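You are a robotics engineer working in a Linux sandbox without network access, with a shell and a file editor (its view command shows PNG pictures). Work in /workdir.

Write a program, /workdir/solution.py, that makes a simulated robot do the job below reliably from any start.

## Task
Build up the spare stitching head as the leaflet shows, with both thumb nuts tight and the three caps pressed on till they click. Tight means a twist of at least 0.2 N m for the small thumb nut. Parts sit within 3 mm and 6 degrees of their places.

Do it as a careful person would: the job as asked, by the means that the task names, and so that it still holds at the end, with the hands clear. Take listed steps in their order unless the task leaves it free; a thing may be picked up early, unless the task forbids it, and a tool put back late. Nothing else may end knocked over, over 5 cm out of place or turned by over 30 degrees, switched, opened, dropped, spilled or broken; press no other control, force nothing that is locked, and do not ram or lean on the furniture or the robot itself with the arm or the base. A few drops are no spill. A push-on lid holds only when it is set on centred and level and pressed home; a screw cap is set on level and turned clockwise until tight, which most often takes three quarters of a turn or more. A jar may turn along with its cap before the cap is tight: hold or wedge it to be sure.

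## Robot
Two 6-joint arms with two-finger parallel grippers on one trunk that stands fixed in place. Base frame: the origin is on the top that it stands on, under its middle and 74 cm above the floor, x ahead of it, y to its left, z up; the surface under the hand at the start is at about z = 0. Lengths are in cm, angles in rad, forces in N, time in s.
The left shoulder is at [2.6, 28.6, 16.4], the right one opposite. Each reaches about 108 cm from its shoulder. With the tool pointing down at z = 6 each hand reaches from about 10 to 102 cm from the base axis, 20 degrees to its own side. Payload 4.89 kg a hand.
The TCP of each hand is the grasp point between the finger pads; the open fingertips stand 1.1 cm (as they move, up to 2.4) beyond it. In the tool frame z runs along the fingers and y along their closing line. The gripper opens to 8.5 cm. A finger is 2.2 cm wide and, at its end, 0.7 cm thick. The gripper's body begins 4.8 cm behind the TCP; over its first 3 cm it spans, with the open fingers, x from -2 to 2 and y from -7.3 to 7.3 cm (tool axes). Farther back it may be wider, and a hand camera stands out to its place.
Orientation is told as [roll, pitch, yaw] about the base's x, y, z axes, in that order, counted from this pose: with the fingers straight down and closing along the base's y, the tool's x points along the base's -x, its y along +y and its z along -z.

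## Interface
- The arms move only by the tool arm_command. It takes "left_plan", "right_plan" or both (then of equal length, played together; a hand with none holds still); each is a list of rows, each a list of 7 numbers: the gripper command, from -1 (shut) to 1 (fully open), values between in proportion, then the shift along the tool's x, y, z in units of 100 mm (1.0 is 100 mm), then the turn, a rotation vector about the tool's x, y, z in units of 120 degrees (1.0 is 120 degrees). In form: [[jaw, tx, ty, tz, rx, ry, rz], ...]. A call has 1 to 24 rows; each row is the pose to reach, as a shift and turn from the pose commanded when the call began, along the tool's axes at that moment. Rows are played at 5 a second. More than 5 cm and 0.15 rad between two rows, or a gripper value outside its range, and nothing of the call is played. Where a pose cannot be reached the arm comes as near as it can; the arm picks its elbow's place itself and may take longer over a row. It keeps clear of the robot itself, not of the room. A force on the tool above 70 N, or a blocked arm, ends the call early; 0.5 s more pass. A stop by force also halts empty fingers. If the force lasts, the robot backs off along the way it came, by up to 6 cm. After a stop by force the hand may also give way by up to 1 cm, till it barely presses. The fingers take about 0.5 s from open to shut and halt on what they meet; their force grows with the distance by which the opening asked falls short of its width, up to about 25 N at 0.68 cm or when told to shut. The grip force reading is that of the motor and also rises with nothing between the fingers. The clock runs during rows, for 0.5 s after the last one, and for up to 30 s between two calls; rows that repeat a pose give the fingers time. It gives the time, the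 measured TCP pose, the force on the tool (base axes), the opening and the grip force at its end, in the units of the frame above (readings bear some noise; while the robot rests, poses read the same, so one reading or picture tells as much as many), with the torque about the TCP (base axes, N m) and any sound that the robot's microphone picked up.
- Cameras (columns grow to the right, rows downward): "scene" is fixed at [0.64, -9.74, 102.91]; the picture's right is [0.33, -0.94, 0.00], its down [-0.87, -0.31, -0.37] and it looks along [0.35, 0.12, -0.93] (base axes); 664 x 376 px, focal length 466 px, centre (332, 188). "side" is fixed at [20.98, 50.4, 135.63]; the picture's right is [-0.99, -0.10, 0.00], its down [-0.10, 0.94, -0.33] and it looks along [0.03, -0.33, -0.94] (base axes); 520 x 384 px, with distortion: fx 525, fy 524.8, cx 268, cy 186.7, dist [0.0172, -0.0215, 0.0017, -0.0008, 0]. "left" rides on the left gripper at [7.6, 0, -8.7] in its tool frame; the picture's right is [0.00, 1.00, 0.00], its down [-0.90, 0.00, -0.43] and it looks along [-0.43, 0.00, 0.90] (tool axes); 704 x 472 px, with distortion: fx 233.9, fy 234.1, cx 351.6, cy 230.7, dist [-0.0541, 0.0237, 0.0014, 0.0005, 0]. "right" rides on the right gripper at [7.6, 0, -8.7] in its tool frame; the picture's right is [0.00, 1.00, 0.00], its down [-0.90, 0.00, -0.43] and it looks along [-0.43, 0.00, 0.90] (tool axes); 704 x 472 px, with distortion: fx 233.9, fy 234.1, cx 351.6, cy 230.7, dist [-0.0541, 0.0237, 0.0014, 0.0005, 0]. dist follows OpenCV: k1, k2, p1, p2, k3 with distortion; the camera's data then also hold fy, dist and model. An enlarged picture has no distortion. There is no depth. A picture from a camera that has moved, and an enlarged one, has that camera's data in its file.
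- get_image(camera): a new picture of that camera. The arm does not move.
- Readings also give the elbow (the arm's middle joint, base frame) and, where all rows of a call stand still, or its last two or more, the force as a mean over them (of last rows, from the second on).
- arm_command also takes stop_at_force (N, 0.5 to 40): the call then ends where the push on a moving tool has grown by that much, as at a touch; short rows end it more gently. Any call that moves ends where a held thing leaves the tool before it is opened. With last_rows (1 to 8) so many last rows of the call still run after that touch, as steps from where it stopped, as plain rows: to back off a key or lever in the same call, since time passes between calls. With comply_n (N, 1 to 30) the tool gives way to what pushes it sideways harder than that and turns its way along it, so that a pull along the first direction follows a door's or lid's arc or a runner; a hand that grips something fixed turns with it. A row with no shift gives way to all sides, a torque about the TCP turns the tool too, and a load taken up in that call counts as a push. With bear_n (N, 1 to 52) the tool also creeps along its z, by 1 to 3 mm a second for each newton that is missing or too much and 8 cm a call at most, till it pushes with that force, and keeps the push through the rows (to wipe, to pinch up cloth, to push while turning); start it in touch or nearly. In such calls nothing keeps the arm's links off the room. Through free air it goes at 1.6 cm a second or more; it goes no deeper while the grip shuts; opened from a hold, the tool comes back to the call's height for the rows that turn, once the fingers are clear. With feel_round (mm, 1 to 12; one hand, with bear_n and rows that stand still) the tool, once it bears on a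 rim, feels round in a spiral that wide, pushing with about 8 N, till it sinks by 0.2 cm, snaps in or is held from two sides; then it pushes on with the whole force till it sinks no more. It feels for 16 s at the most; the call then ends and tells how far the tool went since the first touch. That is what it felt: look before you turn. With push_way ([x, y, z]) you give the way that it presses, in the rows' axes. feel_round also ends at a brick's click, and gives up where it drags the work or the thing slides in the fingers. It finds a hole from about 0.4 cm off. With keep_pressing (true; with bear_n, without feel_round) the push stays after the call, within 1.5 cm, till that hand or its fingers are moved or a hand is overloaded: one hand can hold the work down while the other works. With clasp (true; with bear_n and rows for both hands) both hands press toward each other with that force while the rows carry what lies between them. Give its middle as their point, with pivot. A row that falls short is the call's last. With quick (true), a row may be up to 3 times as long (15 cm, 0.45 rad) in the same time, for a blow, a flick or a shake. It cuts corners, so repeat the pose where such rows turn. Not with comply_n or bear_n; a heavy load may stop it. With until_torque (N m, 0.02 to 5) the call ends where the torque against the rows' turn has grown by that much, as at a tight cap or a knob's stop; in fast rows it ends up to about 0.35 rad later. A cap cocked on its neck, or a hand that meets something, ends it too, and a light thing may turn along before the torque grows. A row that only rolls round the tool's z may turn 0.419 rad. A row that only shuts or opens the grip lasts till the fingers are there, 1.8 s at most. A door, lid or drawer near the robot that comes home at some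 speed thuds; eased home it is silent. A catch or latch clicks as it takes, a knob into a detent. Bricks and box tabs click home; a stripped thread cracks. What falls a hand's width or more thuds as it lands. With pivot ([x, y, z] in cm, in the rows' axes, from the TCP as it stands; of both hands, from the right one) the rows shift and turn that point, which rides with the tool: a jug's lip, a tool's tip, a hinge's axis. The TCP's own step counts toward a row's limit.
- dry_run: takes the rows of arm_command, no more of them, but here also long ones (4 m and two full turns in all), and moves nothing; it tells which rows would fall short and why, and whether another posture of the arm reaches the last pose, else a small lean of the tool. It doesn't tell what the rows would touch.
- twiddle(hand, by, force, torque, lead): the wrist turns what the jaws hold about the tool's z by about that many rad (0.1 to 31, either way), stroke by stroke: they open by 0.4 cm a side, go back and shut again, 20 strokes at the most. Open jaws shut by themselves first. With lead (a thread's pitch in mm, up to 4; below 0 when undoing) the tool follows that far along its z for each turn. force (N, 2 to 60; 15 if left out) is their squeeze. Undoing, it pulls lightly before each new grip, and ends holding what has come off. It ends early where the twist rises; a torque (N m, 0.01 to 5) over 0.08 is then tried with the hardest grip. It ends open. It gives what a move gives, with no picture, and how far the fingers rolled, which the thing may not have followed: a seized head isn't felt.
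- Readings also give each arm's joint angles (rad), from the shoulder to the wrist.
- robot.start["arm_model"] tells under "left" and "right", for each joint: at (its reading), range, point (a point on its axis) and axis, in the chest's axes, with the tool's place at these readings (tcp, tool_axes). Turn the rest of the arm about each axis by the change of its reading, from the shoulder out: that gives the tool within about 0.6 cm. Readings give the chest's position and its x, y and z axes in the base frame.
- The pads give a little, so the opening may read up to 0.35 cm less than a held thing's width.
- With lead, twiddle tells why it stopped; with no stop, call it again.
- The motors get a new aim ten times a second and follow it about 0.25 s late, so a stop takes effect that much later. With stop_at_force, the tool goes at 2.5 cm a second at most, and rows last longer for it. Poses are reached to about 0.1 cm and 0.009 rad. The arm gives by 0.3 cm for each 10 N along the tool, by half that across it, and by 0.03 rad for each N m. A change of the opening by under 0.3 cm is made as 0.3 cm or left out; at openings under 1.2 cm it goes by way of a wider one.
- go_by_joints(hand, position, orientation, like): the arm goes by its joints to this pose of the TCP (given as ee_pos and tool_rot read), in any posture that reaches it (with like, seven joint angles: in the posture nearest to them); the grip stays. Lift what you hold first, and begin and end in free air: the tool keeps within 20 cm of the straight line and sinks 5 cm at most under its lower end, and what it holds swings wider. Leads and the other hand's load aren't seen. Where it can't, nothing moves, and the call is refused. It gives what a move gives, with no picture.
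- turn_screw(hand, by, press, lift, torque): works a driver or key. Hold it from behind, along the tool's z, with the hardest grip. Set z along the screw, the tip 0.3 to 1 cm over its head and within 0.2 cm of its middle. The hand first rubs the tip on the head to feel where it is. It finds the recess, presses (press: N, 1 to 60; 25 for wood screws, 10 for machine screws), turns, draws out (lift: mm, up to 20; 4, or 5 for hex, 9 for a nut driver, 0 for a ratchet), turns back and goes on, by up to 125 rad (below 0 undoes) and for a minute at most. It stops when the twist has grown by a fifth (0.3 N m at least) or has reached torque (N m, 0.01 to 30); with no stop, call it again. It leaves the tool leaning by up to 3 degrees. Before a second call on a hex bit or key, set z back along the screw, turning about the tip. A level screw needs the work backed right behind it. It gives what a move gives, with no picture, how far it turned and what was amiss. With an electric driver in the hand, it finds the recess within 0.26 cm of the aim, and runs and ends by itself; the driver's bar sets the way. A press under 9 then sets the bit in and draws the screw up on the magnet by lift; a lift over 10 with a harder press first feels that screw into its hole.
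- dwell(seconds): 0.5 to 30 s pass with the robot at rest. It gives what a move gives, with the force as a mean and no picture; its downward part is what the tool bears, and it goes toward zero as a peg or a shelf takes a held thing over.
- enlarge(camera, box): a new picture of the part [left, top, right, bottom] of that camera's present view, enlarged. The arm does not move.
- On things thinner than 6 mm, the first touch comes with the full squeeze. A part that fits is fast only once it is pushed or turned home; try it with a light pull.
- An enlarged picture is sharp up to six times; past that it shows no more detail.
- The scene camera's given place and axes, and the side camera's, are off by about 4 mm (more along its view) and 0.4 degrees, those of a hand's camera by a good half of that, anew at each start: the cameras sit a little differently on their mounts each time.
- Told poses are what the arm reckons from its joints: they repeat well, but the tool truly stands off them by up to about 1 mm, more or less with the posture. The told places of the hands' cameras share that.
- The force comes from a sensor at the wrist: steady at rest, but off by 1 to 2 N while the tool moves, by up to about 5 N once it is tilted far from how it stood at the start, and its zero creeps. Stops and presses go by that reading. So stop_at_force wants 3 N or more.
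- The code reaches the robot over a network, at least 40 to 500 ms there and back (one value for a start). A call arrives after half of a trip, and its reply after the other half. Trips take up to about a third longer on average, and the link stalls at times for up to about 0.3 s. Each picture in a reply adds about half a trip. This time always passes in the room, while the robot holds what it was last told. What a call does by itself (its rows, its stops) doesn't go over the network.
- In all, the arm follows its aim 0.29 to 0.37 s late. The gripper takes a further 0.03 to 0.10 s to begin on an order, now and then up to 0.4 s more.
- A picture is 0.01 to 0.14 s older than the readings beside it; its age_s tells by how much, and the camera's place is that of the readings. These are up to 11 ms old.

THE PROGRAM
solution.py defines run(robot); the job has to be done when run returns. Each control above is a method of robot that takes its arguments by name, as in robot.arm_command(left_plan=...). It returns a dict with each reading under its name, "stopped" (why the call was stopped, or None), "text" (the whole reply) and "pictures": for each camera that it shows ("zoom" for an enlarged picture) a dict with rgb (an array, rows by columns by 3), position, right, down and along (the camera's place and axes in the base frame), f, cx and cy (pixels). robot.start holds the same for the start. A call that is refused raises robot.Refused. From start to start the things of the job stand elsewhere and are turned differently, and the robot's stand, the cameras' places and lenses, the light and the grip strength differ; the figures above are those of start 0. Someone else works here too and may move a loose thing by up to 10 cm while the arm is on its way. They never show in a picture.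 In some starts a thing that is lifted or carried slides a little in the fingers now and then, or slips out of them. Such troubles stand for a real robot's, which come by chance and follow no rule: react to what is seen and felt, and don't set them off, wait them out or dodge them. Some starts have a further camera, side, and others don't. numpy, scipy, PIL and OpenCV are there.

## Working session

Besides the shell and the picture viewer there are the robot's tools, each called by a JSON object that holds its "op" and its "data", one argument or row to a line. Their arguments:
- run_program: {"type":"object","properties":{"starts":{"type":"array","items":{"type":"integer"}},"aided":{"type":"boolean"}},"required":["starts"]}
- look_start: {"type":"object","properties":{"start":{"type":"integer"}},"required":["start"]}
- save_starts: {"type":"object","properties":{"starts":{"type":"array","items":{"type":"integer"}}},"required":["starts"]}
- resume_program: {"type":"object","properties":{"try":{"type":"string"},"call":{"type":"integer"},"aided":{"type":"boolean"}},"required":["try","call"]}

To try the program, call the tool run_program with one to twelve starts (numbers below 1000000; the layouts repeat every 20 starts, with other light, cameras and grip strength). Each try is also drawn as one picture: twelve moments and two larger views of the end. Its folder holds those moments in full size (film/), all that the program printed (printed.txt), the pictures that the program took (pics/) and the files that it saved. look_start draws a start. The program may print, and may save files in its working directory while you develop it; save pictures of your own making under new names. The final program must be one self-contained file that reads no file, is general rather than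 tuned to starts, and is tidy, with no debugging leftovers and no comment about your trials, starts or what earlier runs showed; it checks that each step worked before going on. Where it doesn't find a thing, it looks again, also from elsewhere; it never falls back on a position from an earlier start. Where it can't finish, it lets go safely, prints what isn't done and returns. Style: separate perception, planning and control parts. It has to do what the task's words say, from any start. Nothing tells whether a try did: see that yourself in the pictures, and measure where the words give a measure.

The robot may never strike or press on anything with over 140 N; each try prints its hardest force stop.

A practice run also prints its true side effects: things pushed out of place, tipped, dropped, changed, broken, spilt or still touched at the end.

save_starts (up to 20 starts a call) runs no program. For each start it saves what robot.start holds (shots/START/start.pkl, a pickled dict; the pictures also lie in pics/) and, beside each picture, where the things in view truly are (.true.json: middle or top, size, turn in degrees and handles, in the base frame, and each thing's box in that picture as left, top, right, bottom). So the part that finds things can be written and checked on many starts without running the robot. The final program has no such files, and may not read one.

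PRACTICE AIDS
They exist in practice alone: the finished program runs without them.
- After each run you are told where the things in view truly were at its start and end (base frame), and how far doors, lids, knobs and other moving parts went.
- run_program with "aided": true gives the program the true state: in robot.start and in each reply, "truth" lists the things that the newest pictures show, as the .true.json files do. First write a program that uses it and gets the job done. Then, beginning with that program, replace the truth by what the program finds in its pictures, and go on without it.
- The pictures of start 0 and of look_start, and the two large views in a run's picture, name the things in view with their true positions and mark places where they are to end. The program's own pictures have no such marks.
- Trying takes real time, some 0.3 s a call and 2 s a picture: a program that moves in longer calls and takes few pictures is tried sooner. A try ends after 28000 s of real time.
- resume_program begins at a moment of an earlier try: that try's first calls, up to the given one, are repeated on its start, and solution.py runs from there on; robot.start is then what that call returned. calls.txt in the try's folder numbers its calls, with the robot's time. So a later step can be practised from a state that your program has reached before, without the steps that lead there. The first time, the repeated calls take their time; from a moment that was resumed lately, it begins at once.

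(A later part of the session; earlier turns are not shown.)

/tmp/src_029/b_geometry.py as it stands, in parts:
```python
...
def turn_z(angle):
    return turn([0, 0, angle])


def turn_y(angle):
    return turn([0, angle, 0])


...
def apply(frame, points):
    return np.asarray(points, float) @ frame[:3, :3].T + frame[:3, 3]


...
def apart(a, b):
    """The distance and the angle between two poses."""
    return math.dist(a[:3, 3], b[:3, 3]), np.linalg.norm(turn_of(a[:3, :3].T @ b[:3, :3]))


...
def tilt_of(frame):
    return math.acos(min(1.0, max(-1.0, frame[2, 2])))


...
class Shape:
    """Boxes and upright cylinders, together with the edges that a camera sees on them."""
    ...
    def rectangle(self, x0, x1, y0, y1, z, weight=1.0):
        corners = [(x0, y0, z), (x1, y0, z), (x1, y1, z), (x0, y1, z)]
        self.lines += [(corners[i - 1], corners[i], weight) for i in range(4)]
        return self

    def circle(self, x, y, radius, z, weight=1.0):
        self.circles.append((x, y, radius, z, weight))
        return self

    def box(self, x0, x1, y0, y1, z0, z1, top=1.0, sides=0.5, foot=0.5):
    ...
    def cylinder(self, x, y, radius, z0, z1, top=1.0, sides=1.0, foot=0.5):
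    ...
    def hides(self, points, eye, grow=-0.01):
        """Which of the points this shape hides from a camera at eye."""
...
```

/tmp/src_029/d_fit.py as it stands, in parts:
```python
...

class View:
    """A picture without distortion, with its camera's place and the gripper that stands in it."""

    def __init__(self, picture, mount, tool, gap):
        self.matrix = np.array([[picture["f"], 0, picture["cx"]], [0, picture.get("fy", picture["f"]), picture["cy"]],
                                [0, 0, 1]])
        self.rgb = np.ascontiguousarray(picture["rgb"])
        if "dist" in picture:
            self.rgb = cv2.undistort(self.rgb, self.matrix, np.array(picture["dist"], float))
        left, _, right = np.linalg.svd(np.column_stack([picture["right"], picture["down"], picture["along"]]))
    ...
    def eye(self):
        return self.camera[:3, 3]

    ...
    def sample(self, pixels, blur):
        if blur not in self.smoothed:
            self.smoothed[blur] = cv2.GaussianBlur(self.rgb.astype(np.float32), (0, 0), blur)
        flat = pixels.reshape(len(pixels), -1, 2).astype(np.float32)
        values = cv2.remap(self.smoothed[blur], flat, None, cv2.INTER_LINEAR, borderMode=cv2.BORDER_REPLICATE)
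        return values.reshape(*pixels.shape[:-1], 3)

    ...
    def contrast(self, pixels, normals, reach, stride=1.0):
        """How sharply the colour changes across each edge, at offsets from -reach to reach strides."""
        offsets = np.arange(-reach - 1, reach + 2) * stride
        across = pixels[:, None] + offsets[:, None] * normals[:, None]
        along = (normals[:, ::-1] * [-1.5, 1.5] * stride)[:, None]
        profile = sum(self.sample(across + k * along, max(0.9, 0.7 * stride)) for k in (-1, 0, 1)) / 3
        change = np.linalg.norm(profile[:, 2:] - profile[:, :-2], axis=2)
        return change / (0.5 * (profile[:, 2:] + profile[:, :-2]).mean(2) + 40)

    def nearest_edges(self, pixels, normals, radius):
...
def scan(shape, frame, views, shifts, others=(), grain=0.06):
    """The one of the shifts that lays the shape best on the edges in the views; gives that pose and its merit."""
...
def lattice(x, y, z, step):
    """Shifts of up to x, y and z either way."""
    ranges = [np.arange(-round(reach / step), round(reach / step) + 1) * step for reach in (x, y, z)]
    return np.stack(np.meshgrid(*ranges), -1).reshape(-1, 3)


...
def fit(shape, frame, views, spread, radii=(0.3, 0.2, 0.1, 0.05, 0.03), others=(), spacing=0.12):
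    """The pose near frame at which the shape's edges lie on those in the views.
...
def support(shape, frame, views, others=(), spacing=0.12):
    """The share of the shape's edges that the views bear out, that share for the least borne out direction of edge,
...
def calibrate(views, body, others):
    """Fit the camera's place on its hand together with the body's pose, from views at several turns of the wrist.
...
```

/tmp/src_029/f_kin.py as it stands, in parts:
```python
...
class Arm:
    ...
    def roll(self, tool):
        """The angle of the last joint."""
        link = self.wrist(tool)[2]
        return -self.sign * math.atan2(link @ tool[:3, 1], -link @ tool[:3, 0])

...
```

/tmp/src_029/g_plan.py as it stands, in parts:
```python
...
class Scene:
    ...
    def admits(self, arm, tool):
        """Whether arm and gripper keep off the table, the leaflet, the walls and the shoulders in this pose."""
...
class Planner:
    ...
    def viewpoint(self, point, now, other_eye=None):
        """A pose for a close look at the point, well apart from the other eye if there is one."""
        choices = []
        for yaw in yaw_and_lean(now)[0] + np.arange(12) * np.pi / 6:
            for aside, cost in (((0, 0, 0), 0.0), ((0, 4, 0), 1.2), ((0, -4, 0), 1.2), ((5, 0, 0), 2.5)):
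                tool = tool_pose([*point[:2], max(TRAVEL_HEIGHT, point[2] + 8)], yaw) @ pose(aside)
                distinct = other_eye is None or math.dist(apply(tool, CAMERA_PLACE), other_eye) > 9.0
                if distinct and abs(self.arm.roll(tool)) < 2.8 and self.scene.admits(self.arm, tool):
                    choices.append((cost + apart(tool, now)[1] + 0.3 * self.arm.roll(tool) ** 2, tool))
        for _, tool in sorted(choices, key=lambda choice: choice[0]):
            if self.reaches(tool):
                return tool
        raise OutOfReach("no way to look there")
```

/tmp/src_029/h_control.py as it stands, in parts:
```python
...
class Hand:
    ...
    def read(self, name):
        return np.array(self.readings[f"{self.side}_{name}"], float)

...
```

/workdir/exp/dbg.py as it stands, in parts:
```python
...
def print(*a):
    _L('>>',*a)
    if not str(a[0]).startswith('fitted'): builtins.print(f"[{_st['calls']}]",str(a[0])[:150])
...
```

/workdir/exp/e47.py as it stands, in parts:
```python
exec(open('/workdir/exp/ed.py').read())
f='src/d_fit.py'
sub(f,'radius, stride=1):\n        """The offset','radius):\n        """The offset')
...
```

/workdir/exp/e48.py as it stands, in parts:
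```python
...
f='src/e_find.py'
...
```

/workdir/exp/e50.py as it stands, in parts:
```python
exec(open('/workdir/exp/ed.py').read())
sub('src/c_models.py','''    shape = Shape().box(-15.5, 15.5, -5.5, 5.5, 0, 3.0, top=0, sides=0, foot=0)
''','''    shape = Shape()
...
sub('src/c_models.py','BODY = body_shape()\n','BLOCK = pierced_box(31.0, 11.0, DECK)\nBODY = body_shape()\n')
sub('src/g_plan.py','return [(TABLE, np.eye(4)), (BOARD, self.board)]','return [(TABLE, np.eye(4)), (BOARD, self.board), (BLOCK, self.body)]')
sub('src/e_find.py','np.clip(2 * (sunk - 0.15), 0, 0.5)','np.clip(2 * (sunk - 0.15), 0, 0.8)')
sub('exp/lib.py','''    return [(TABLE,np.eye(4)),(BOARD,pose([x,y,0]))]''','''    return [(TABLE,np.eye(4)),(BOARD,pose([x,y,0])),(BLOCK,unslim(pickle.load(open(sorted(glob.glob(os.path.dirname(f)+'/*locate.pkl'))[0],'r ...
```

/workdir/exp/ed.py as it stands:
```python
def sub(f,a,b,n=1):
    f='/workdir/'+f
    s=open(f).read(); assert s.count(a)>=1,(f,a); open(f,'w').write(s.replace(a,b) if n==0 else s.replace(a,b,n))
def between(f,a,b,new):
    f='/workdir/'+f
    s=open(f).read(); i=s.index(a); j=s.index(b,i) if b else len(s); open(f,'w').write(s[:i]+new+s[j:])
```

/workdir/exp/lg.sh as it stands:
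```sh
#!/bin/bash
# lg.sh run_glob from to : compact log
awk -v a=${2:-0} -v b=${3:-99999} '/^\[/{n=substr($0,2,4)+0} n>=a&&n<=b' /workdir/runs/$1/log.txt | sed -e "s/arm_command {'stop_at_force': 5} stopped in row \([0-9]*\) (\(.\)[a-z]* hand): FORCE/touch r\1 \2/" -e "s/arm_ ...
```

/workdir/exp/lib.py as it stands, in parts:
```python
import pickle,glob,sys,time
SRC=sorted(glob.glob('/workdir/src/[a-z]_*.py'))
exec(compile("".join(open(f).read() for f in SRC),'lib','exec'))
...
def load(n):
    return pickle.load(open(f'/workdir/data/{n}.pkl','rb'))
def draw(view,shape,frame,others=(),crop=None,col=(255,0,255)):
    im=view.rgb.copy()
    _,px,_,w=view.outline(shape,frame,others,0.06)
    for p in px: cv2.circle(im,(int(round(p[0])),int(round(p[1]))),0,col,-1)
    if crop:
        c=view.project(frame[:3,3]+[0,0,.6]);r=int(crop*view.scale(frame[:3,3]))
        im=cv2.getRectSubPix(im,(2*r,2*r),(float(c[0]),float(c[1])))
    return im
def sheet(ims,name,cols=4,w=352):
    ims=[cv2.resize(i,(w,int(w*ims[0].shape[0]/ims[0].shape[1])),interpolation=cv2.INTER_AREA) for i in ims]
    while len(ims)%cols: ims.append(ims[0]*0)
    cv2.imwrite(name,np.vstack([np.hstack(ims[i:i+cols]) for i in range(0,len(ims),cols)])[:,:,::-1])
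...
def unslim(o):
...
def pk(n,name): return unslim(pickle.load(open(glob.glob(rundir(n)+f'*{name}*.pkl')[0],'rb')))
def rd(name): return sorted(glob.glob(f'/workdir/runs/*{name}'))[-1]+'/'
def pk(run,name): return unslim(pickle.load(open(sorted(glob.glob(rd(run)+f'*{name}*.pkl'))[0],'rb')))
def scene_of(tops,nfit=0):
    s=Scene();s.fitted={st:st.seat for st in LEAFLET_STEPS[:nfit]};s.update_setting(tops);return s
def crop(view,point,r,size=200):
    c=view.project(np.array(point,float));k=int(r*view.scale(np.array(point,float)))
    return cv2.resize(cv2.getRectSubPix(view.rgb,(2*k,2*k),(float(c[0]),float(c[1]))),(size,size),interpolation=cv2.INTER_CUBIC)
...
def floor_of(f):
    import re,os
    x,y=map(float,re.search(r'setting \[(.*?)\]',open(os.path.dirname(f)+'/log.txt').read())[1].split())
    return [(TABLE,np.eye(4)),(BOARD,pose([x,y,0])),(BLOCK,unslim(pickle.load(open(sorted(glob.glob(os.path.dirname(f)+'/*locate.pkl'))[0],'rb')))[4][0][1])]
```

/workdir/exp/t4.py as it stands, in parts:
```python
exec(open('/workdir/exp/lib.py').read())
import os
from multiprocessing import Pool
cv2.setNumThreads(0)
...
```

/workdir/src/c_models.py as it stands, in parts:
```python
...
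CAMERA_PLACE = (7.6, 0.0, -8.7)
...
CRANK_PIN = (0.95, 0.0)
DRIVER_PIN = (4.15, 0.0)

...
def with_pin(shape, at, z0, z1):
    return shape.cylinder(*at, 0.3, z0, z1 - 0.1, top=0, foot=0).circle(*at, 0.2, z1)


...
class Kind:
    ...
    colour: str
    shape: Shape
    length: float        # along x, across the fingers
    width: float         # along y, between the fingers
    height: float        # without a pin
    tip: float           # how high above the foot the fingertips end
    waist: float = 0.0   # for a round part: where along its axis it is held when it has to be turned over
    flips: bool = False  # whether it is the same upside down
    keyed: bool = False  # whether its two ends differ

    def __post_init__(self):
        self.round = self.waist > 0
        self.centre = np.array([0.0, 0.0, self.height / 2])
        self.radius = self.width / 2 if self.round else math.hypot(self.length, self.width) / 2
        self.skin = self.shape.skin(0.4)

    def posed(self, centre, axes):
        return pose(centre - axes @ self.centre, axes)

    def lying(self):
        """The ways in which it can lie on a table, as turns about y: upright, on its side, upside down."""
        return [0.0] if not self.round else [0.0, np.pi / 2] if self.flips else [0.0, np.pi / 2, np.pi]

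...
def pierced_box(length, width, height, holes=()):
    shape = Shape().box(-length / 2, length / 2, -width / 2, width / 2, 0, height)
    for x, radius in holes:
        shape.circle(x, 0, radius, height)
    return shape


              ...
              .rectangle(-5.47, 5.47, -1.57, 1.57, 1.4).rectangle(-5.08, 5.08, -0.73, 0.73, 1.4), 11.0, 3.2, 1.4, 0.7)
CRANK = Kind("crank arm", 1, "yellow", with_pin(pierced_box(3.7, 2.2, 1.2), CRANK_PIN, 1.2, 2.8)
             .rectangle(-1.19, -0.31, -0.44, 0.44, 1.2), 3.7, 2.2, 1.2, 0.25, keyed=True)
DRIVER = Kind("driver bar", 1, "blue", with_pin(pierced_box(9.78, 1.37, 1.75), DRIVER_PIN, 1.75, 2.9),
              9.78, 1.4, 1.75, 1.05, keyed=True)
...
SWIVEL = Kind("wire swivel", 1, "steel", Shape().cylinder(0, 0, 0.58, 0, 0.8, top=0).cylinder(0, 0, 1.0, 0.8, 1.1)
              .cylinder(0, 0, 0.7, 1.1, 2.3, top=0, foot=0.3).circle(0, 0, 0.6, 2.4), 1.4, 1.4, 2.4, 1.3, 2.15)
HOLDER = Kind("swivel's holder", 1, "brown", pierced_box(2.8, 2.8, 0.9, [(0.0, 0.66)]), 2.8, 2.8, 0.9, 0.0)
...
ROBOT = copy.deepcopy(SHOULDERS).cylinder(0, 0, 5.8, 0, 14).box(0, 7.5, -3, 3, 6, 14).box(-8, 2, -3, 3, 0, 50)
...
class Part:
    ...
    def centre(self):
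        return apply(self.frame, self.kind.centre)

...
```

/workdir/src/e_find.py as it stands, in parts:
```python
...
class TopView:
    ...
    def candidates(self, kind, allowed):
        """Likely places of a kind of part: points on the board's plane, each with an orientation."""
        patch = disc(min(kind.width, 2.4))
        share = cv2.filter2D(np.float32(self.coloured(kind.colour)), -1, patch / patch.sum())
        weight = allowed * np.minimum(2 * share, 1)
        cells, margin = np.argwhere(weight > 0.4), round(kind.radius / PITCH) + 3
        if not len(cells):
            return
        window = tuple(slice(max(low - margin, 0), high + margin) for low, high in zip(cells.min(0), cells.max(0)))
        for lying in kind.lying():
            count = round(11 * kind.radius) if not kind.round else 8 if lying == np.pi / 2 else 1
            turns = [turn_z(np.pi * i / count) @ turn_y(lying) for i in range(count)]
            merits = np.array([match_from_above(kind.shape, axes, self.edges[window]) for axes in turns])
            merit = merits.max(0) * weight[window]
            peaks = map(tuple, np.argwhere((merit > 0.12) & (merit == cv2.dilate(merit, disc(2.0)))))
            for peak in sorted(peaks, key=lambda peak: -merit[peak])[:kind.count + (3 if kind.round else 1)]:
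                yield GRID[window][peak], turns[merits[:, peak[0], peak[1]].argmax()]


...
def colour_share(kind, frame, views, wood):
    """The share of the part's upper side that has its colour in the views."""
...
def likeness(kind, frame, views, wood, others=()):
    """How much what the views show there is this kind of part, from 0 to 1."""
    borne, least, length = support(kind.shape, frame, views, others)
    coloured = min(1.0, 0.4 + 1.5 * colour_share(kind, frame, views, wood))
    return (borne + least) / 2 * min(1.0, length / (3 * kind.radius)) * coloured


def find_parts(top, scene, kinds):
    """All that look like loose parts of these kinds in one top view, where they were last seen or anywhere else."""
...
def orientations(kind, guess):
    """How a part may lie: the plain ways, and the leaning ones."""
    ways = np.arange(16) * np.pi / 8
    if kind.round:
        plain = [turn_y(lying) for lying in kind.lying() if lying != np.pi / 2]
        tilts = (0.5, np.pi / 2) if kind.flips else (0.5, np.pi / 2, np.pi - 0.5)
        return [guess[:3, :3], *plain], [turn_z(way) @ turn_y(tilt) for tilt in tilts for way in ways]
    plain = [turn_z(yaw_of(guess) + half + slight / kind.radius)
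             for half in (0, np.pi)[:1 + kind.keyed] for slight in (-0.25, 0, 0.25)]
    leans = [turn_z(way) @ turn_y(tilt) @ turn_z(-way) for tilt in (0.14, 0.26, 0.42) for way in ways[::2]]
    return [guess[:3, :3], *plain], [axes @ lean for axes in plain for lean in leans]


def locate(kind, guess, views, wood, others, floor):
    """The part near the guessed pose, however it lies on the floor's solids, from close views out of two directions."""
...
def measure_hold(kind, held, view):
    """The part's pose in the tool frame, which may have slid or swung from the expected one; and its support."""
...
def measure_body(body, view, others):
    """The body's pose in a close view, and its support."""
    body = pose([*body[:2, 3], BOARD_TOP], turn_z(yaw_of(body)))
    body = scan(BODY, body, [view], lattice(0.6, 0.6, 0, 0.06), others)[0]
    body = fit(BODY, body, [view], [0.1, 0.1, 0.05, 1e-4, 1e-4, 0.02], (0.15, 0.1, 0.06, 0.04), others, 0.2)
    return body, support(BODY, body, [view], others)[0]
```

```bash
cd /workdir && python3 - <<'E'
exec(open('/workdir/exp/ed.py').read())
sub('src/c_models.py','''    keyed: bool = False  # whether its two ends differ
''','''    keyed: bool = False  # whether its two ends differ
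    side: float = np.pi / 2  # how far a round part is tilted when it lies on its side
''')
sub('src/c_models.py','''[0.0, np.pi / 2] if self.flips else [0.0, np.pi / 2, np.pi]''','''[0.0, self.side] if self.flips else [0.0, self.side, np.pi]''')
sub('src/c_models.py','''.circle(0, 0, 0.6, 2.4), 1.4, 1.4, 2.4, 1.3, 2.15)''','''.circle(0, 0, 0.6, 2.4), 1.4, 1.4, 2.4, 1.3, 2.15,
              side=1.78)''')
sub('src/e_find.py','''            count = round(11 * kind.radius) if not kind.round else 8 if lying == np.pi / 2 else 1
            turns = [turn_z(np.pi * i / count) @ turn_y(lying) for i in range(count)]
''','''            count = round(11 * kind.radius) if not kind.round else 16 if lying == kind.side else 1
            turns = [turn_z((1 + kind.round) * np.pi * i / count) @ turn_y(lying) for i in range(count)]
''')
sub('src/e_find.py','''if lying != np.pi / 2]
        tilts = (0.5, np.pi / 2) if kind.flips else (0.5, np.pi / 2, np.pi - 0.5)''','''if lying != kind.side]
        tilts = (0.5, kind.side) if kind.flips else (0.5, kind.side, np.pi - 0.5)''')
E
cat > exp/t13.py <<'E'
exec(open('/workdir/exp/lib.py').read())
exec(open(sys.argv[1]).read()) if len(sys.argv)>1 else 0
from multiprocessing import Pool
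cv2.setNumThreads(0)
def one(f):
    a=unslim(pickle.load(open(f,'rb')))
    if 'locate' in f:
        r=locate(*a[:5],floor_of(f));return f"{f[-15:]} {r.centre} {np.degrees(tilt_of(r.frame)):.0f} {r.score:.2f}"
    tops=a[0];s=scene_of(tops,15)
    P=sorted([p for t in tops for p in find_parts(t,s,[SWIVEL])],key=lambda p:-p.score)
    return f[-15:]+' '+'; '.join(f"{p.centre[0]:.1f},{p.centre[1]:.1f} t{np.degrees(tilt_of(p.frame)):.0f} {p.score:.2f}" for p in P[:6])
F=[f for f in sorted(glob.glob(rd('029_start401')+'*.pkl')) if ('locate' in f or 'survey' in f) and int(f.split('/')[-1][:4])>700]
with Pool(2) as p: print('\n'.join(p.map(one,F,1)))
E
OMP_NUM_THREADS=1 timeout 560 python3 exp/t13.py
```

```text
0716_survey.pkl 50.7,29.3 t179 0.45; 50.7,29.3 t2 0.44; 56.9,32.0 t101 0.39; 50.2,30.2 t102 0.34; 56.0,23.9 t180 0.34; 56.1,34.2 t179 0.31
0724_locate.pkl [50.55 30.03  2.16] 102 0.62
0747_locate.pkl [44.33 -5.63  2.23] 102 0.39
0770_survey.pkl 44.7,-5.1 t179 0.72; 44.7,-5.1 t1 0.69; 44.0,-5.6 t103 0.49; 44.1,-5.2 t102 0.47; 55.3,35.3 t101 0.39; 45.0,-6.1 t1 0.36
0778_locate.pkl [44.16 -5.36  2.21] 107 0.57
0801_survey.pkl 44.8,-5.0 t2 0.42; 43.8,-5.6 t103 0.42; 43.8,-5.9 t179 0.41; 44.3,-6.1 t102 0.40; 56.3,10.7 t180 0.40; 44.7,-5.0 t179 0.40
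0824_survey.pkl 44.7,-5.1 t179 0.68; 43.8,-5.6 t105 0.60; 43.7,-5.4 t2 0.54; 44.7,-5.1 t1 0.52; 43.7,-5.6 t103 0.45; 44.1,-5.6 t104 0.42
0832_locate.pkl [44.09 -5.39  2.18] 102 0.61
0855_survey.pkl 57.3,-0.3 t2 0.48; 58.2,-0.2 t100 0.47; 44.1,-6.1 t103 0.46; 44.8,-5.1 t2 0.44; 44.8,-5.0 t179 0.39; 56.1,35.4 t180 0.38
0863_locate.pkl [57.19 -0.41  2.07] 180 0.15
0886_survey.pkl 44.7,-5.1 t179 0.74; 44.7,-5.1 t2 0.70; 44.0,-5.6 t103 0.50; 44.1,-5.2 t102 0.40; 44.8,-6.2 t1 0.30; 44.5,-6.3 t179 0.30
0909_survey.pkl 44.3,-6.1 t101 0.48; 44.8,-5.1 t2 0.46; 44.8,-5.0 t179 0.45; 43.8,-5.6 t103 0.43; 44.3,-6.5 t2 0.40; 7.2,15.5 t101 0.39
0932_survey.pkl 44.7,-5.2 t2 0.65; 44.7,-5.1 t179 0.64; 43.7,-5.7 t103 0.48; 44.1,-5.6 t103 0.47; 43.7,-5.3 t102 0.40; 43.7,-5.8 t2 0.40
0955_survey.pkl 44.1,-6.0 t102 0.46; 44.8,-5.1 t2 0.46; 43.6,-5.7 t102 0.43; 56.2,35.4 t179 0.39; 44.8,-5.0 t180 0.38; 56.2,35.4 t1 0.38
0978_survey.pkl 44.7,-5.1 t179 0.74; 44.7,-5.1 t2 0.69; 44.0,-5.6 t104 0.48; 44.1,-5.1 t103 0.45; 55.3,35.3 t101 0.39; 31.7,-2.8 t102 0.38
1001_survey.pkl 43.7,-5.7 t104 0.52; 44.8,-5.1 t2 0.44; 44.5,-5.5 t101 0.43; 43.8,-5.9 t179 0.42; 44.8,-5.0 t179 0.42; 55.8,9.0 t2 0.39
1009_locate.pkl [ 5.78 14.32  1.94] 154 0.06
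1033_survey.pkl 44.6,-5.1 t179 0.65; 43.6,-5.3 t180 0.57; 43.6,-5.4 t2 0.52; 44.7,-5.1 t1 0.51; 44.1,-5.6 t105 0.51; 43.6,-5.7 t104 0.45
1056_survey.pkl 44.1,-6.1 t103 0.48; 44.8,-5.1 t2 0.47; 56.1,35.4 t179 0.37; 56.2,35.4 t1 0.37; 56.0,23.9 t180 0.36; 43.8,-5.7 t101 0.34
1079_survey.pkl 44.7,-5.1 t179 0.72; 44.7,-5.1 t2 0.68; 43.9,-5.6 t103 0.50; 44.0,-4.7 t101 0.44; 44.4,-6.2 t179 0.42; 55.3,35.3 t101 0.39
```

```bash
cd /workdir && cat > exp/boost.py <<'E'
KB=float(__import__('os').environ.get('KB',1.0))
def edge_field(rgb, blur):
    smooth = cv2.GaussianBlur(np.log(rgb.astype(np.float32) + 30), (0, 0), blur)
    smooth += KB*(smooth-smooth.mean(2,keepdims=True))
    slope = (cv2.Sobel(smooth, -1, 1, 0) + 1j * cv2.Sobel(smooth, -1, 0, 1)) * np.float32(blur / 8)
    energy = (np.abs(slope) ** 2).sum(2)
    return (slope ** 2).sum(2) / (energy + 0.5 * cv2.GaussianBlur(energy, (0, 0), 2.5 * blur) + 0.03 ** 2)
def _contrast(self, pixels, normals, reach, stride=1.0):
        offsets = np.arange(-reach - 1, reach + 2) * stride
        across = pixels[:, None] + offsets[:, None] * normals[:, None]
        along = (normals[:, ::-1] * [-1.5, 1.5] * stride)[:, None]
        profile = sum(self.sample(across + k * along, max(0.9, 0.7 * stride)) for k in (-1, 0, 1)) / 3
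        d=profile[:, 2:] - profile[:, :-2]
        l=np.log(profile+30);dl=l[:,2:]-l[:,:-2];dl-=dl.mean(2,keepdims=True)
        m=0.5 * (profile[:, 2:] + profile[:, :-2])
        change = np.linalg.norm(d+KB*dl*(m+30), axis=2)
        return change / (m.mean(2) + 40)
View.contrast=_contrast
E
KB=1.5 OMP_NUM_THREADS=1 timeout 560 python3 exp/t13.py exp/boost.py | head -12
```

```text
0716_survey.pkl 50.7,29.3 t179 0.44; 56.6,28.5 t180 0.42; 50.7,29.3 t2 0.42; 56.9,32.1 t101 0.41; 56.5,28.7 t103 0.40; 50.2,30.2 t102 0.33
0724_locate.pkl [50.55 30.03  2.15] 102 0.66
0747_locate.pkl [44.25 -5.37  2.12] 102 0.66
0770_survey.pkl 44.7,-5.1 t179 0.75; 44.1,-5.4 t103 0.72; 44.7,-5.1 t1 0.69; 44.8,-6.0 t179 0.47; 44.0,-5.6 t103 0.47; 44.2,-5.1 t1 0.39
0778_locate.pkl [44.14 -5.37  2.22] 105 0.62
0801_survey.pkl 44.1,-5.4 t104 0.63; 44.2,-5.6 t103 0.50; 44.1,-6.0 t1 0.47; 7.1,15.4 t101 0.40; 56.3,10.7 t180 0.40; 43.3,-5.4 t179 0.38
0824_survey.pkl 44.6,-5.1 t179 0.66; 44.1,-5.4 t104 0.60; 43.9,-5.6 t104 0.50; 44.7,-5.1 t1 0.48; 44.8,-6.2 t3 0.39; 43.8,-5.1 t179 0.39
0832_locate.pkl [44.1  -5.39  2.18] 102 0.65
0855_survey.pkl 44.1,-5.3 t104 0.60; 57.3,-0.3 t1 0.46; 58.2,-0.2 t100 0.46; 56.5,28.6 t180 0.44; 44.8,-5.1 t2 0.43; 44.8,-5.0 t179 0.41
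0863_locate.pkl [57.16 -0.09  2.05] 173 0.21
0886_survey.pkl 44.7,-5.1 t179 0.73; 44.1,-5.4 t103 0.70; 44.7,-5.1 t2 0.67; 44.0,-5.6 t103 0.49; 44.2,-5.1 t1 0.37; 44.8,-6.2 t1 0.30
0909_survey.pkl 44.1,-5.4 t104 0.67; 44.8,-5.0 t179 0.49; 44.3,-6.5 t2 0.40; 43.3,-5.4 t1 0.38; 55.9,9.8 t102 0.38; 55.7,11.0 t180 0.38
```

```bash
cd /workdir && cat exp/sv.py; cp -r src /tmp/src_preboost; python3 - <<'E'
exec(open('/workdir/exp/ed.py').read())
sub('src/d_fit.py','''class View:
''','''VIVID = np.float32(2.5 * np.eye(3) - 0.5)  # makes a change of hue count for more than one of shade or shine


class View:
''')
sub('src/d_fit.py','''        change = np.linalg.norm(profile[:, 2:] - profile[:, :-2], axis=2)
        return change / (0.5 * (profile[:, 2:] + profile[:, :-2]).mean(2) + 40)
''','''        profile = np.log(profile + 40) @ VIVID
        return np.linalg.norm(profile[:, 2:] - profile[:, :-2], axis=2)
''')
sub('src/d_fit.py','''np.log(rgb.astype(np.float32) + 30), (0, 0), blur)''','''np.log(rgb.astype(np.float32) + 30) @ VIVID, (0, 0), blur)''')
sub('exp/lib.py',"SRC=sorted(glob.glob('/workdir/src/[a-z]_*.py'))","import os\nSRC=sorted(glob.glob(os.environ.get('SRC','/workdir/src')+'/[a-z]_*.py'))")
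E
cat > exp/reg.py <<'E'
exec(open('/workdir/exp/lib.py').read())
from multiprocessing import Pool
cv2.setNumThreads(0)
def one(f):
    a=unslim(pickle.load(open(f,'rb')))
    if 'locate' in f:
        r=locate(*a[:5],floor_of(f));return f,('locate',a[0].name,r.centre,r.frame,r.score)
    if 'hold' in f:
        fr,b=measure_hold(*a);return f,('hold',a[0].name,apply(fr,a[0].centre)-apply(a[1],a[0].centre),fr,b)
    if 'measure_body' in f:
        fr,b=measure_body(*a);return f,('body','',fr[:3,3]-a[0][:3,3],fr,b)
    if 'calibrate' in f:
        b,fr,m=calibrate(*a);return f,('cal','',fr[:3,3],m,b)
    if 'inspect' in f:
        k,seat,views,wood,others=a
        fr=scan(k.shape,seat,views,lattice(0.3,0.3,0.2,0.05),others)[0]
        fr=fit(k.shape,fr,views,[0.2,0.2,0.2,0.03,0.03,0.05],(0.1,0.07,0.05,0.03),others)
        return f,('inspect',k.name,fr[:3,3]-seat[:3,3],fr,likeness(k,fr,views,wood,others))
F=[f for f in sorted(glob.glob('/workdir/runs/02[49]_*/*.pkl')) if 'survey' not in f and 'setting' not in f]
with Pool(2) as p: R=dict(p.map(one,F,4))
pickle.dump(R,open(sys.argv[1],'wb'));print(len(R))
E
(OMP_NUM_THREADS=1 python3 exp/reg.py /tmp/new.pkl; SRC=/tmp/src_preboost OMP_NUM_THREADS=1 python3 exp/reg.py /tmp/old.pkl)
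```

```text
# evaluate surveys offline: sv.py <glob of run dirs> [first]
exec(open('/workdir/exp/lib.py').read())
import re,os
from multiprocessing import Pool
def one(f):
    cv2.setNumThreads(1)
    d=os.path.dirname(f);call=int(os.path.basename(f)[:4])
    nf=sum('>> fitted' in l and int(l[1:5])<=call for l in open(d+'/log.txt') if l[0]=='[')
    tops=unslim(pickle.load(open(f,'rb')))[0];t=time.time();s=scene_of(tops,nf)
    found=[]
    global find_parts
    fp=find_parts
    def spy(*a):
        r=list(fp(*a));found.extend(r);return r
    find_parts=spy;s.update_parts(tops);find_parts=fp
    out=f"{d[-8:]} {call} {time.time()-t:.0f}s "
    for k in KINDS:
        mine=[p for p in s.loose if p.kind is k]
        if not s.wanted(k): continue
        rest=[p for p in found if p.kind is k and all(math.dist(p.centre[:2],q.centre[:2])>max(2,q.kind.radius) for q in s.loose)]
        nxt=max(rest,key=lambda p:p.score,default=None)
        lo=min(mine,key=lambda p:p.score,default=None)
        if len(mine)<s.wanted(k): out+=f" MISSING {k.name};"
        elif lo.score<0.72 or nxt and nxt.score>lo.score-0.2:
            out+=f" {k.name} {lo.centre[0]:.0f},{lo.centre[1]:.0f} {lo.score:.2f} t{np.degrees(tilt_of(lo.frame)):.0f}"+(f" (next {nxt.centre[0]:.0f},{nxt.centre[1]:.0f} {nxt.score:.2f} t{np.degrees(tilt_of(nxt.frame)):.0f});" if nxt else ";")
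    return out
fs=[]
for d in sorted(glob.glob('/workdir/runs/'+sys.argv[1])):
    fs+=sorted(glob.glob(d+'/*_survey.pkl'))[:int(sys.argv[2])]
with Pool(2) as p:
    for r in p.imap(one,fs): print(r,flush=True)
1668
1668
```

```bash
cd /workdir && cat > exp/cmp.py <<'E'
import pickle,numpy as np,collections
np.set_printoptions(precision=2,suppress=True,linewidth=170)
O,N=pickle.load(open('/tmp/old.pkl','rb')),pickle.load(open('/tmp/new.pkl','rb'))
G=collections.defaultdict(list)
for f in O:
    o,n=O[f],N[f];d=np.linalg.norm(o[2]-n[2])
    G[o[0],o[1]].append((o[4],n[4],d))
    t=lambda x:round(np.degrees(np.arccos(np.clip(x[3][2,2],-1,1))))
    if (o[0]=='locate' and (min(o[4],n[4])<0.5 or d>0.12 or abs(t(o)-t(n))>4)) or (o[0]!='locate' and (d>0.17 or n[4]<0.55)): print(f[14:17],f[23:31],o[0],o[1],f'{o[4]:.2f}->{n[4]:.2f}',o[2],n[2],t(o),t(n))
for k in sorted(G):
    a=np.array(G[k]);print(*k,len(a),'p5',np.percentile(a[:,:2],5,axis=0),'med',np.median(a[:,:2],axis=0),'d50/95',np.percentile(a[:,2],[50,95]))
E
python3 exp/cmp.py
```

```text
024 300/0138 locate driver bar 0.73->0.75 [34.65 35.74  2.04] [34.61 35.78  2.16] 0 0
024 301/0138 locate driver bar 0.73->0.68 [40.   46.38  2.08] [39.95 46.36  2.18] 0 0
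024 301/0178 locate drive link 0.80->0.87 [27.06 40.08  2.2 ] [27.02 40.06  2.32] 0 0
024 301/0284 locate wire roller 0.14->0.16 [26.99 28.53  6.37] [27.01 28.52  6.34] 86 84
024 304/0347 inspect feed roller 0.54->0.54 [ 0.  0. -0.] [ 0. -0. -0.] 0 0
024 310/0096 hold bender bar 0.63->0.74 [-0.25  0.12 -0.3 ] [-0.13  0.12  0.07] 169 178
024 310/0136 hold crank arm 0.64->0.74 [ 0.1   0.05 -0.06] [0.04 0.05 0.11] 180 180
029 401/0747 locate wire swivel 0.39->0.65 [44.33 -5.63  2.23] [44.25 -5.37  2.12] 102 102
029 401/0863 locate wire swivel 0.15->0.24 [57.19 -0.41  2.07] [57.19 -0.14  2.09] 180 180
029 401/1009 locate wire swivel 0.06->0.08 [ 5.78 14.32  1.94] [ 5.45 15.    2.2 ] 154 89
029 402/0129 inspect crank arm 0.53->0.50 [-0.  0.  0.] [-0.01  0.01 -0.  ] 2 2
029 405/0133 inspect crank arm 0.58->0.54 [ 0. -0.  0.] [ 0.01 -0.03 -0.01] 0 1
029 405/0444 locate roller cap 0.55->0.56 [17.31 -7.95  0.61] [17.36 -7.95  0.62] 9 0
029 406/0089 hold bender bar 0.65->0.71 [-0.02  0.   -0.02] [-0.66 -0.01 -0.21] 177 177
029 418/0440 locate roller cap 0.38->0.39 [10.2  -0.37  0.94] [10.2  -0.37  0.93] 0 0
body  438 p5 [0.71 0.73] med [0.85 0.87] d50/95 [0.   0.01]
cal  48 p5 [0.78 0.81] med [0.82 0.85] d50/95 [0. 0.]
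hold bender bar 36 p5 [0.68 0.71] med [0.8 0.8] d50/95 [0.   0.17]
hold crank arm 25 p5 [0.68 0.75] med [0.78 0.86] d50/95 [0.03 0.11]
hold crank cap 40 p5 [0.67 0.71] med [0.76 0.79] d50/95 [0.01 0.05]
hold drive link 22 p5 [0.86 0.91] med [0.91 0.95] d50/95 [0.03 0.07]
hold driver bar 24 p5 [0.72 0.81] med [0.79 0.86] d50/95 [0.03 0.08]
hold face plate 20 p5 [0.8  0.85] med [0.85 0.91] d50/95 [0.01 0.02]
hold feed roller 42 p5 [0.83 0.88] med [0.87 0.92] d50/95 [0.01 0.01]
hold roller cap 73 p5 [0.68 0.69] med [0.79 0.79] d50/95 [0.   0.02]
hold thumb nut 40 p5 [0.88 0.91] med [0.92 0.95] d50/95 [0.01 0.05]
hold wire roller 95 p5 [0.74 0.76] med [0.85 0.87] d50/95 [0.   0.02]
hold wire swivel 21 p5 [0.65 0.68] med [0.79 0.81] d50/95 [0.01 0.08]
inspect bender bar 23 p5 [0.72 0.71] med [0.8 0.8] d50/95 [0. 0.]
inspect crank arm 23 p5 [0.59 0.55] med [0.81 0.77] d50/95 [0.01 0.02]
inspect crank cap 20 p5 [0.64 0.67] med [0.82 0.82] d50/95 [0.01 0.02]
inspect drive link 22 p5 [0.73 0.79] med [0.81 0.91] d50/95 [0.03 0.05]
inspect driver bar 23 p5 [0.65 0.62] med [0.76 0.76] d50/95 [0.04 0.08]
inspect face plate 20 p5 [0.7  0.73] med [0.85 0.9 ] d50/95 [0.01 0.01]
inspect feed roller 42 p5 [0.57 0.57] med [0.86 0.88] d50/95 [0. 0.]
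inspect roller cap 41 p5 [0.59 0.59] med [0.76 0.76] d50/95 [0. 0.]
inspect thumb nut 40 p5 [0.67 0.71] med [0.86 0.88] d50/95 [0.01 0.01]
inspect wire roller 65 p5 [0.62 0.62] med [0.94 0.94] d50/95 [0. 0.]
inspect wire swivel 19 p5 [0.71 0.71] med [0.79 0.77] d50/95 [0.   0.01]
locate bender bar 24 p5 [0.73 0.68] med [0.81 0.82] d50/95 [0.   0.01]
locate crank arm 28 p5 [0.69 0.69] med [0.82 0.78] d50/95 [0.02 0.04]
locate crank cap 22 p5 [0.73 0.78] med [0.78 0.85] d50/95 [0.01 0.02]
locate drive link 33 p5 [0.76 0.8 ] med [0.83 0.9 ] d50/95 [0.03 0.06]
locate driver bar 24 p5 [0.71 0.69] med [0.8  0.85] d50/95 [0.05 0.12]
locate face plate 21 p5 [0.76 0.74] med [0.83 0.9 ] d50/95 [0.02 0.03]
locate feed roller 47 p5 [0.68 0.69] med [0.84 0.87] d50/95 [0.   0.01]
locate roller cap 64 p5 [0.59 0.6 ] med [0.76 0.78] d50/95 [0.   0.01]
locate thumb nut 43 p5 [0.77 0.78] med [0.87 0.9 ] d50/95 [0.   0.01]
locate wire roller 73 p5 [0.68 0.69] med [0.89 0.9 ] d50/95 [0. 0.]
locate wire swivel 27 p5 [0.23 0.34] med [0.79 0.76] d50/95 [0.   0.28]
```

```bash
cd /workdir && cat > exp/cmp2.py <<'E'
import pickle,numpy as np,collections
np.set_printoptions(precision=2,suppress=True,linewidth=170)
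O,N=pickle.load(open('/tmp/old.pkl','rb')),pickle.load(open('/tmp/new.pkl','rb'))
G=collections.defaultdict(list)
for f in O:
    o,n=O[f],N[f]
    if o[0]=='locate' and n[3][2,2]>0.999 and abs(n[3][2,3]-1.2)<.3: G[o[0],o[1]].append((o[3][2,3]-1.2,n[3][2,3]-1.2))
    if o[0]=='hold': G[o[0],o[1]].append((*o[2],*n[2]))
for k in sorted(G):
    a=np.array(G[k]);print(*k,len(a),np.median(a,axis=0),'sd',a.std(0))
E
python3 exp/cmp2.py; W=160 exp/lg.sh 029_start418 430 462
cat > exp/t11.py <<'E'
exec(open('/workdir/exp/lib.py').read())
ims=[]
f=glob.glob(rd('029_start418')+'0440_locate.pkl')[0]
a=unslim(pickle.load(open(f,'rb')));r=locate(*a[:5],floor_of(f));print(support(a[0].shape,r.frame,a[2]),colour_share(a[0],r.frame,a[2],a[3]))
for v in a[2]:
    w=copy.copy(v);w.rgb=draw(v,a[0].shape,r.frame)
    ims+=[crop(v,r.centre,2.2,400),crop(w,r.centre,2.2,400)]
k,fr,views,wood,others=pk('029_start402','0129_inspect');print(support(k.shape,fr,views,others),colour_share(k,fr,views,wood))
for v in views:
    w=copy.copy(v);w.rgb=draw(v,k.shape,fr,others)
    ims+=[crop(v,apply(fr,k.centre),3,400),crop(w,apply(fr,k.centre),3,400)]
sheet(ims,'/workdir/v/t11.png',4,340)
E
OMP_NUM_THREADS=1 python3 exp/t11.py
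```

```text
hold bender bar 36 [ 0.03 -0.01 -0.04  0.03 -0.01 -0.04] sd [0.1  0.08 0.1  0.14 0.08 0.1 ]
hold crank arm 25 [-0.07  0.01  0.08 -0.1   0.01  0.1 ] sd [0.09 0.04 0.06 0.09 0.04 0.07]
hold crank cap 40 [-0.   -0.   -0.01 -0.   -0.   -0.01] sd [0.03 0.05 0.04 0.03 0.05 0.04]
hold drive link 22 [-0.01 -0.    0.01  0.01 -0.   -0.01] sd [0.04 0.04 0.05 0.03 0.04 0.04]
hold driver bar 24 [-0.03 -0.01  0.   -0.01  0.   -0.02] sd [0.04 0.06 0.08 0.04 0.06 0.09]
hold face plate 20 [0.02 0.03 0.01 0.01 0.03 0.02] sd [0.06 0.05 0.02 0.07 0.05 0.02]
hold feed roller 42 [-0.    0.01 -0.    0.    0.01 -0.  ] sd [0.03 0.04 0.03 0.03 0.04 0.03]
hold roller cap 73 [ 0.01 -0.   -0.    0.01  0.   -0.01] sd [0.03 0.04 0.05 0.03 0.04 0.04]
hold thumb nut 40 [-0.02 -0.    0.04 -0.03 -0.    0.04] sd [0.05 0.05 0.06 0.05 0.05 0.07]
hold wire roller 95 [-0.   -0.    0.01 -0.   -0.    0.01] sd [0.04 0.05 0.03 0.04 0.05 0.03]
hold wire swivel 21 [ 0.01 -0.   -0.03  0.01 -0.   -0.06] sd [0.03 0.05 0.08 0.03 0.05 0.09]
locate bender bar 20 [-0. -0.] sd [0.04 0.04]
locate crank arm 28 [-0.03 -0.04] sd [0.03 0.04]
locate crank cap 21 [0.01 0.  ] sd [0.04 0.04]
locate driver bar 24 [-0.02  0.01] sd [0.05 0.06]
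locate feed roller 42 [0.01 0.01] sd [0.03 0.03]
locate roller cap 26 [-0.01 -0.01] sd [0.04 0.04]
locate thumb nut 42 [ 0. -0.] sd [0.03 0.03]
locate wire roller 69 [0.01 0.01] sd [0.04 0.04]
locate wire swivel 21 [-0.04 -0.04] sd [0.03 0.04]
[ 432] inspect roller cap [-0.01 -0. 0.04] 0.9 0.77 820
[ 432] >> fitted the roller cap
[ 440] locate roller cap [10.2 -0.37 0.94] moved [ 0.19 -0.03 0.35] tilt 0 score 0.38
[ 448] picked right gap 3.1 cost -1.65 lean 0 op 1.69 F 32.0 held [-0. 0. 2.12]
[ 452] measure_hold [-0.06 0.01 0.27] [0. 0. 0.] 0.87
[ 453] measure_body [-0.01 0.01 0. ] 0.86
[ 455] touch r17 r
[ 455] inserted [-0.02 -0.03 0.22]
[ 459] touch r10 r
[ 460] arm_command {'bear_n': 25} heard: snap
[ 461] pressed 25 [25.38 -3.02 10.01] True
(np.float64(0.40728293817077726), np.float64(0.3604800658129804), np.float64(17.237062995371588)) 1.0
(np.float64(0.6312412469069045), np.float64(0.38275446347084763), np.float64(38.60529581339881)) 0.8737864077669902
```

View /workdir/v/t11.png

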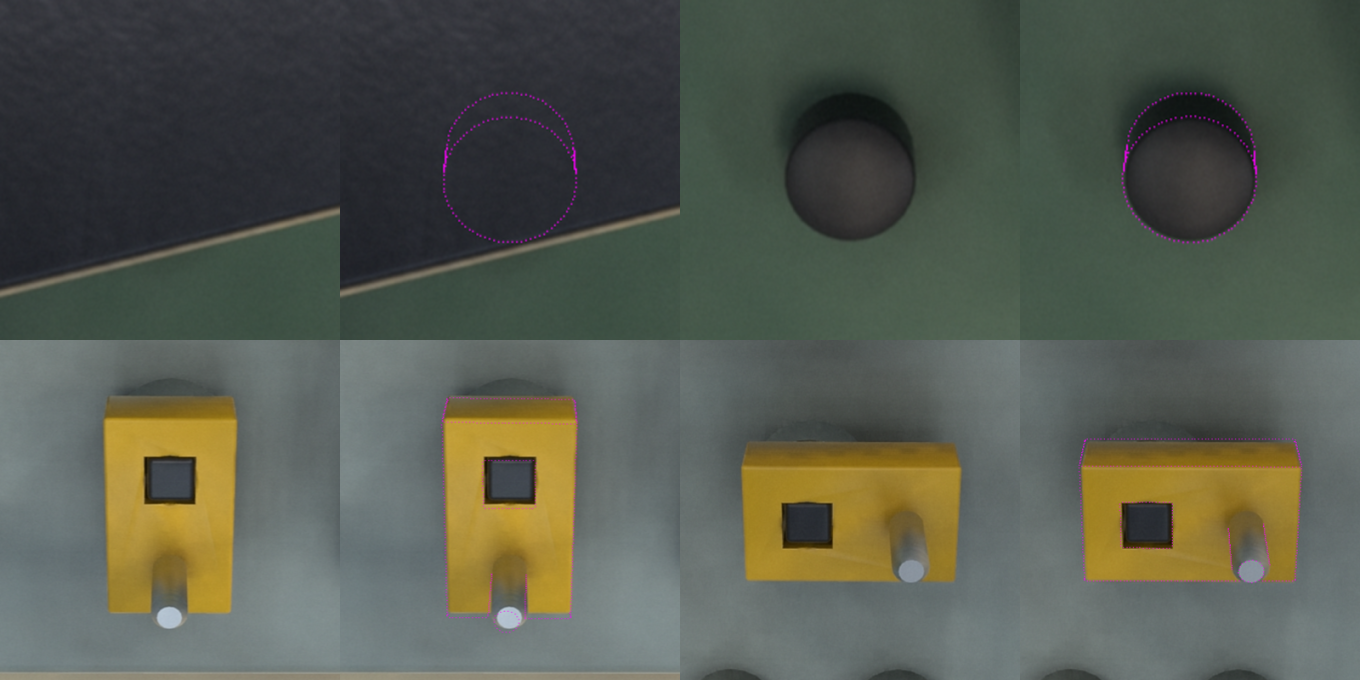

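```bash
cd /workdir && cat > exp/t14.py <<'E'
exec(open('/workdir/exp/lib.py').read())
from multiprocessing import Pool
from scipy.optimize import minimize
cv2.setNumThreads(0)
a=pk('029_start418','0440_locate')
for v in a[2]: print(v.eye,[ROBOT.hides(np.array([[10.2,-.37,.6]]),v.eye,g) for g in(0,1)])
N=pickle.load(open('/tmp/new.pkl','rb'))
def crank(p):
    L,W,H,b,hx,h,px,pz,pr,fb=p
    s=Shape().box(-L,L,-W,W,0,H,top=0,foot=0).rectangle(-L+b,L-b,-W+b,W-b,H).rectangle(-L,L,-W,W,fb,.5).rectangle(hx-h,hx+h,-h,h,H)
    return s.cylinder(px,0,.3,H,pz-.1,top=0,foot=0).circle(px,0,pr,pz)
def driver(p):
    L,W,H,b,px,pz,pr,fb=p
    s=Shape().box(-L,L,-W,W,0,H,top=0,foot=0).rectangle(-L+b,L-b,-W+b,W-b,H).rectangle(-L,L,-W,W,fb,.5)
    return s.cylinder(px,0,.3,H,pz-.1,top=0,foot=0).circle(px,0,pr,pz)
def job(arg):
    name,mk,p=arg;p=np.array(p,float);D=[]
    for f,n in N.items():
        if n[0]=='locate' and n[1]==name and n[3][2,2]>.999: D.append([n[3],unslim(pickle.load(open(f,'rb')))[2]])
    D=D[:20]
    sc=lambda p:np.mean([support(mk(p),fr,v)[0] for fr,v in D])
    out=[sc(p)]
    for it in range(4):
        for d in D: d[0]=fit(mk(p),d[0],d[1],[.3,.3,.3,1e-4,1e-4,.1],(.07,.04))
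        for i in range(len(p)):
            c=[p+np.eye(len(p))[i]*s for s in(0,-.015,.015,-.04,.04)]
            p=max(c,key=sc)
        out.append(sc(p))
    return name,p.round(3).tolist(),np.array(out),np.median([d[0][2,3] for d in D])
with Pool(2) as P:
    for r in P.map(job,[('crank arm',crank,[1.85,1.1,1.2,0,-.75,.44,.95,2.8,.2,0]),('driver bar',driver,[4.89,.685,1.75,0,4.15,2.9,.2,0])]): print(*r)
E
OMP_NUM_THREADS=1 timeout 560 python3 exp/t14.py
```

```text
[ 2.7   1.73 22.34] [array([ True]), array([ True])]
[ 7.97 -7.68 22.33] [array([False]), array([False])]
crank arm [1.835, 1.085, 1.2, -0.015, -0.75, 0.425, 0.95, 2.905, 0.215, 0.015] [0.79 0.83 0.84 0.84 0.84] 1.1699270334364584
driver bar [4.875, 0.685, 1.78, 0.0, 4.11, 2.915, 0.2, 0.07] [0.88 0.9  0.9  0.91 0.91] 1.2100362519799075
```

```bash
cd /workdir && python3 - <<'E'
exec(open('/workdir/exp/ed.py').read())
sub('src/c_models.py','''with_pin(pierced_box(3.7, 2.2, 1.2), CRANK_PIN, 1.2, 2.8)
             .rectangle(-1.19, -0.31, -0.44, 0.44, 1.2)''','''with_pin(pierced_box(3.68, 2.18, 1.2), CRANK_PIN, 1.2, 2.9)
             .rectangle(-1.175, -0.325, -0.425, 0.425, 1.2)''')
sub('src/c_models.py','pierced_box(9.78, 1.37, 1.75)','pierced_box(9.76, 1.37, 1.75)')
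sub('src/c_models.py','DRIVER_PIN = (4.15, 0.0)','DRIVER_PIN = (4.12, 0.0)')
sub('src/g_plan.py','''                distinct = other_eye is None or math.dist(apply(tool, CAMERA_PLACE), other_eye) > 9.0
                if distinct and abs(self.arm.roll(tool)) < 2.8 and self.scene.admits(self.arm, tool):
                    choices.append((cost + apart(tool, now)[1] + 0.3 * self.arm.roll(tool) ** 2, tool))
''','''                eye = apply(tool, CAMERA_PLACE)
                distinct = other_eye is None or math.dist(eye, other_eye) > 9.0
                if distinct and abs(self.arm.roll(tool)) < 2.8 and self.scene.admits(self.arm, tool):
                    blind = ROBOT.hides(point[None], eye, 1.0)[0]
                    choices.append((cost + 8 * blind + apart(tool, now)[1] + 0.3 * self.arm.roll(tool) ** 2, tool))
''')
E
OMP_NUM_THREADS=1 timeout 570 python3 exp/sv.py '029_*' 2 | cut -c1-330
```

```text
start401 57 24s 
start401 716 3s  wire swivel 51,29 0.42 t179 (next 57,29 0.42 t180);
start402 57 25s 
start402 276 12s 
start403 57 24s 
start403 142 18s 
start405 57 26s 
start406 57 28s 
start406 143 19s 
start408 57 28s  wire roller 53,-22 0.69 t1 (next 37,-2 0.43 t91);
start410 57 27s 
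start410 350 11s 
start411 57 28s  feed roller 49,-25 0.66 t29 (next 29,8 0.48 t92); roller cap 15,-30 0.61 t1 (next 0,27 0.40 t88);
start412 57 26s 
start417 57 27s 
start417 141 20s  thumb nut 48,-28 0.62 t1 (next 23,7 0.59 t94);
start418 57 26s  feed roller 36,-38 0.75 t3 (next 27,7 0.58 t90);
start419 57 25s 
start419 358 11s 
```

```bash
cd /workdir && SRC=/tmp/src_preboost OMP_NUM_THREADS=1 timeout 200 python3 exp/sv.py '029_start41[178]' 2 | cut -c1-330; echo; OMP_NUM_THREADS=1 timeout 370 python3 exp/sv.py '024_*' 2 | cut -c1-330
```

```text
start411 57 28s  feed roller 49,-25 0.64 t29 (next 29,8 0.48 t92); roller cap 15,-30 0.58 t1 (next 56,-18 0.40 t92); swivel's holder 41,4 0.67 t1;
start417 57 28s 
start417 141 21s 
start418 57 27s  feed roller 36,-39 0.78 t22 (next 27,7 0.58 t90); swivel's holder 42,4 0.69 t2;

start300 57 28s  feed roller 49,-23 0.69 t28 (next 29,12 0.46 t92);
start300 329 14s  feed roller 49,-22 0.68 t25 (next -2,-23 0.51 t92);
start301 57 28s  wire roller 56,-5 0.50 t94 (next 37,-2 0.42 t90);
start303 57 25s 
start304 57 28s 
start307 57 26s  roller cap 20,-20 0.68 t1 (next 37,-11 0.47 t84);
start309 57 27s  wire roller 32,-34 0.84 t1 (next 56,-17 0.67 t93); feed roller 51,-35 0.71 t3 (next 32,7 0.52 t91);
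start309 182 21s  wire roller 32,-34 0.81 t1 (next 55,24 0.68 t94);
start310 57 28s 
start310 234 18s 
start311 57 25s  roller cap 15,-30 0.69 t1 (next 56,-18 0.36 t92);
start311 317 14s  feed roller 49,-25 0.70 t31 (next 27,18 0.49 t90);
start313 57 26s 
start313 347 14s 
start314 57 24s 
start314 289 13s 
start315 57 25s 
start316 57 28s  bender bar 49,37 0.72 t1 (next 56,-12 0.30 t2); thumb nut 34,-30 0.76 t2 (next 23,5 0.57 t94);
start316 103 27s 
```

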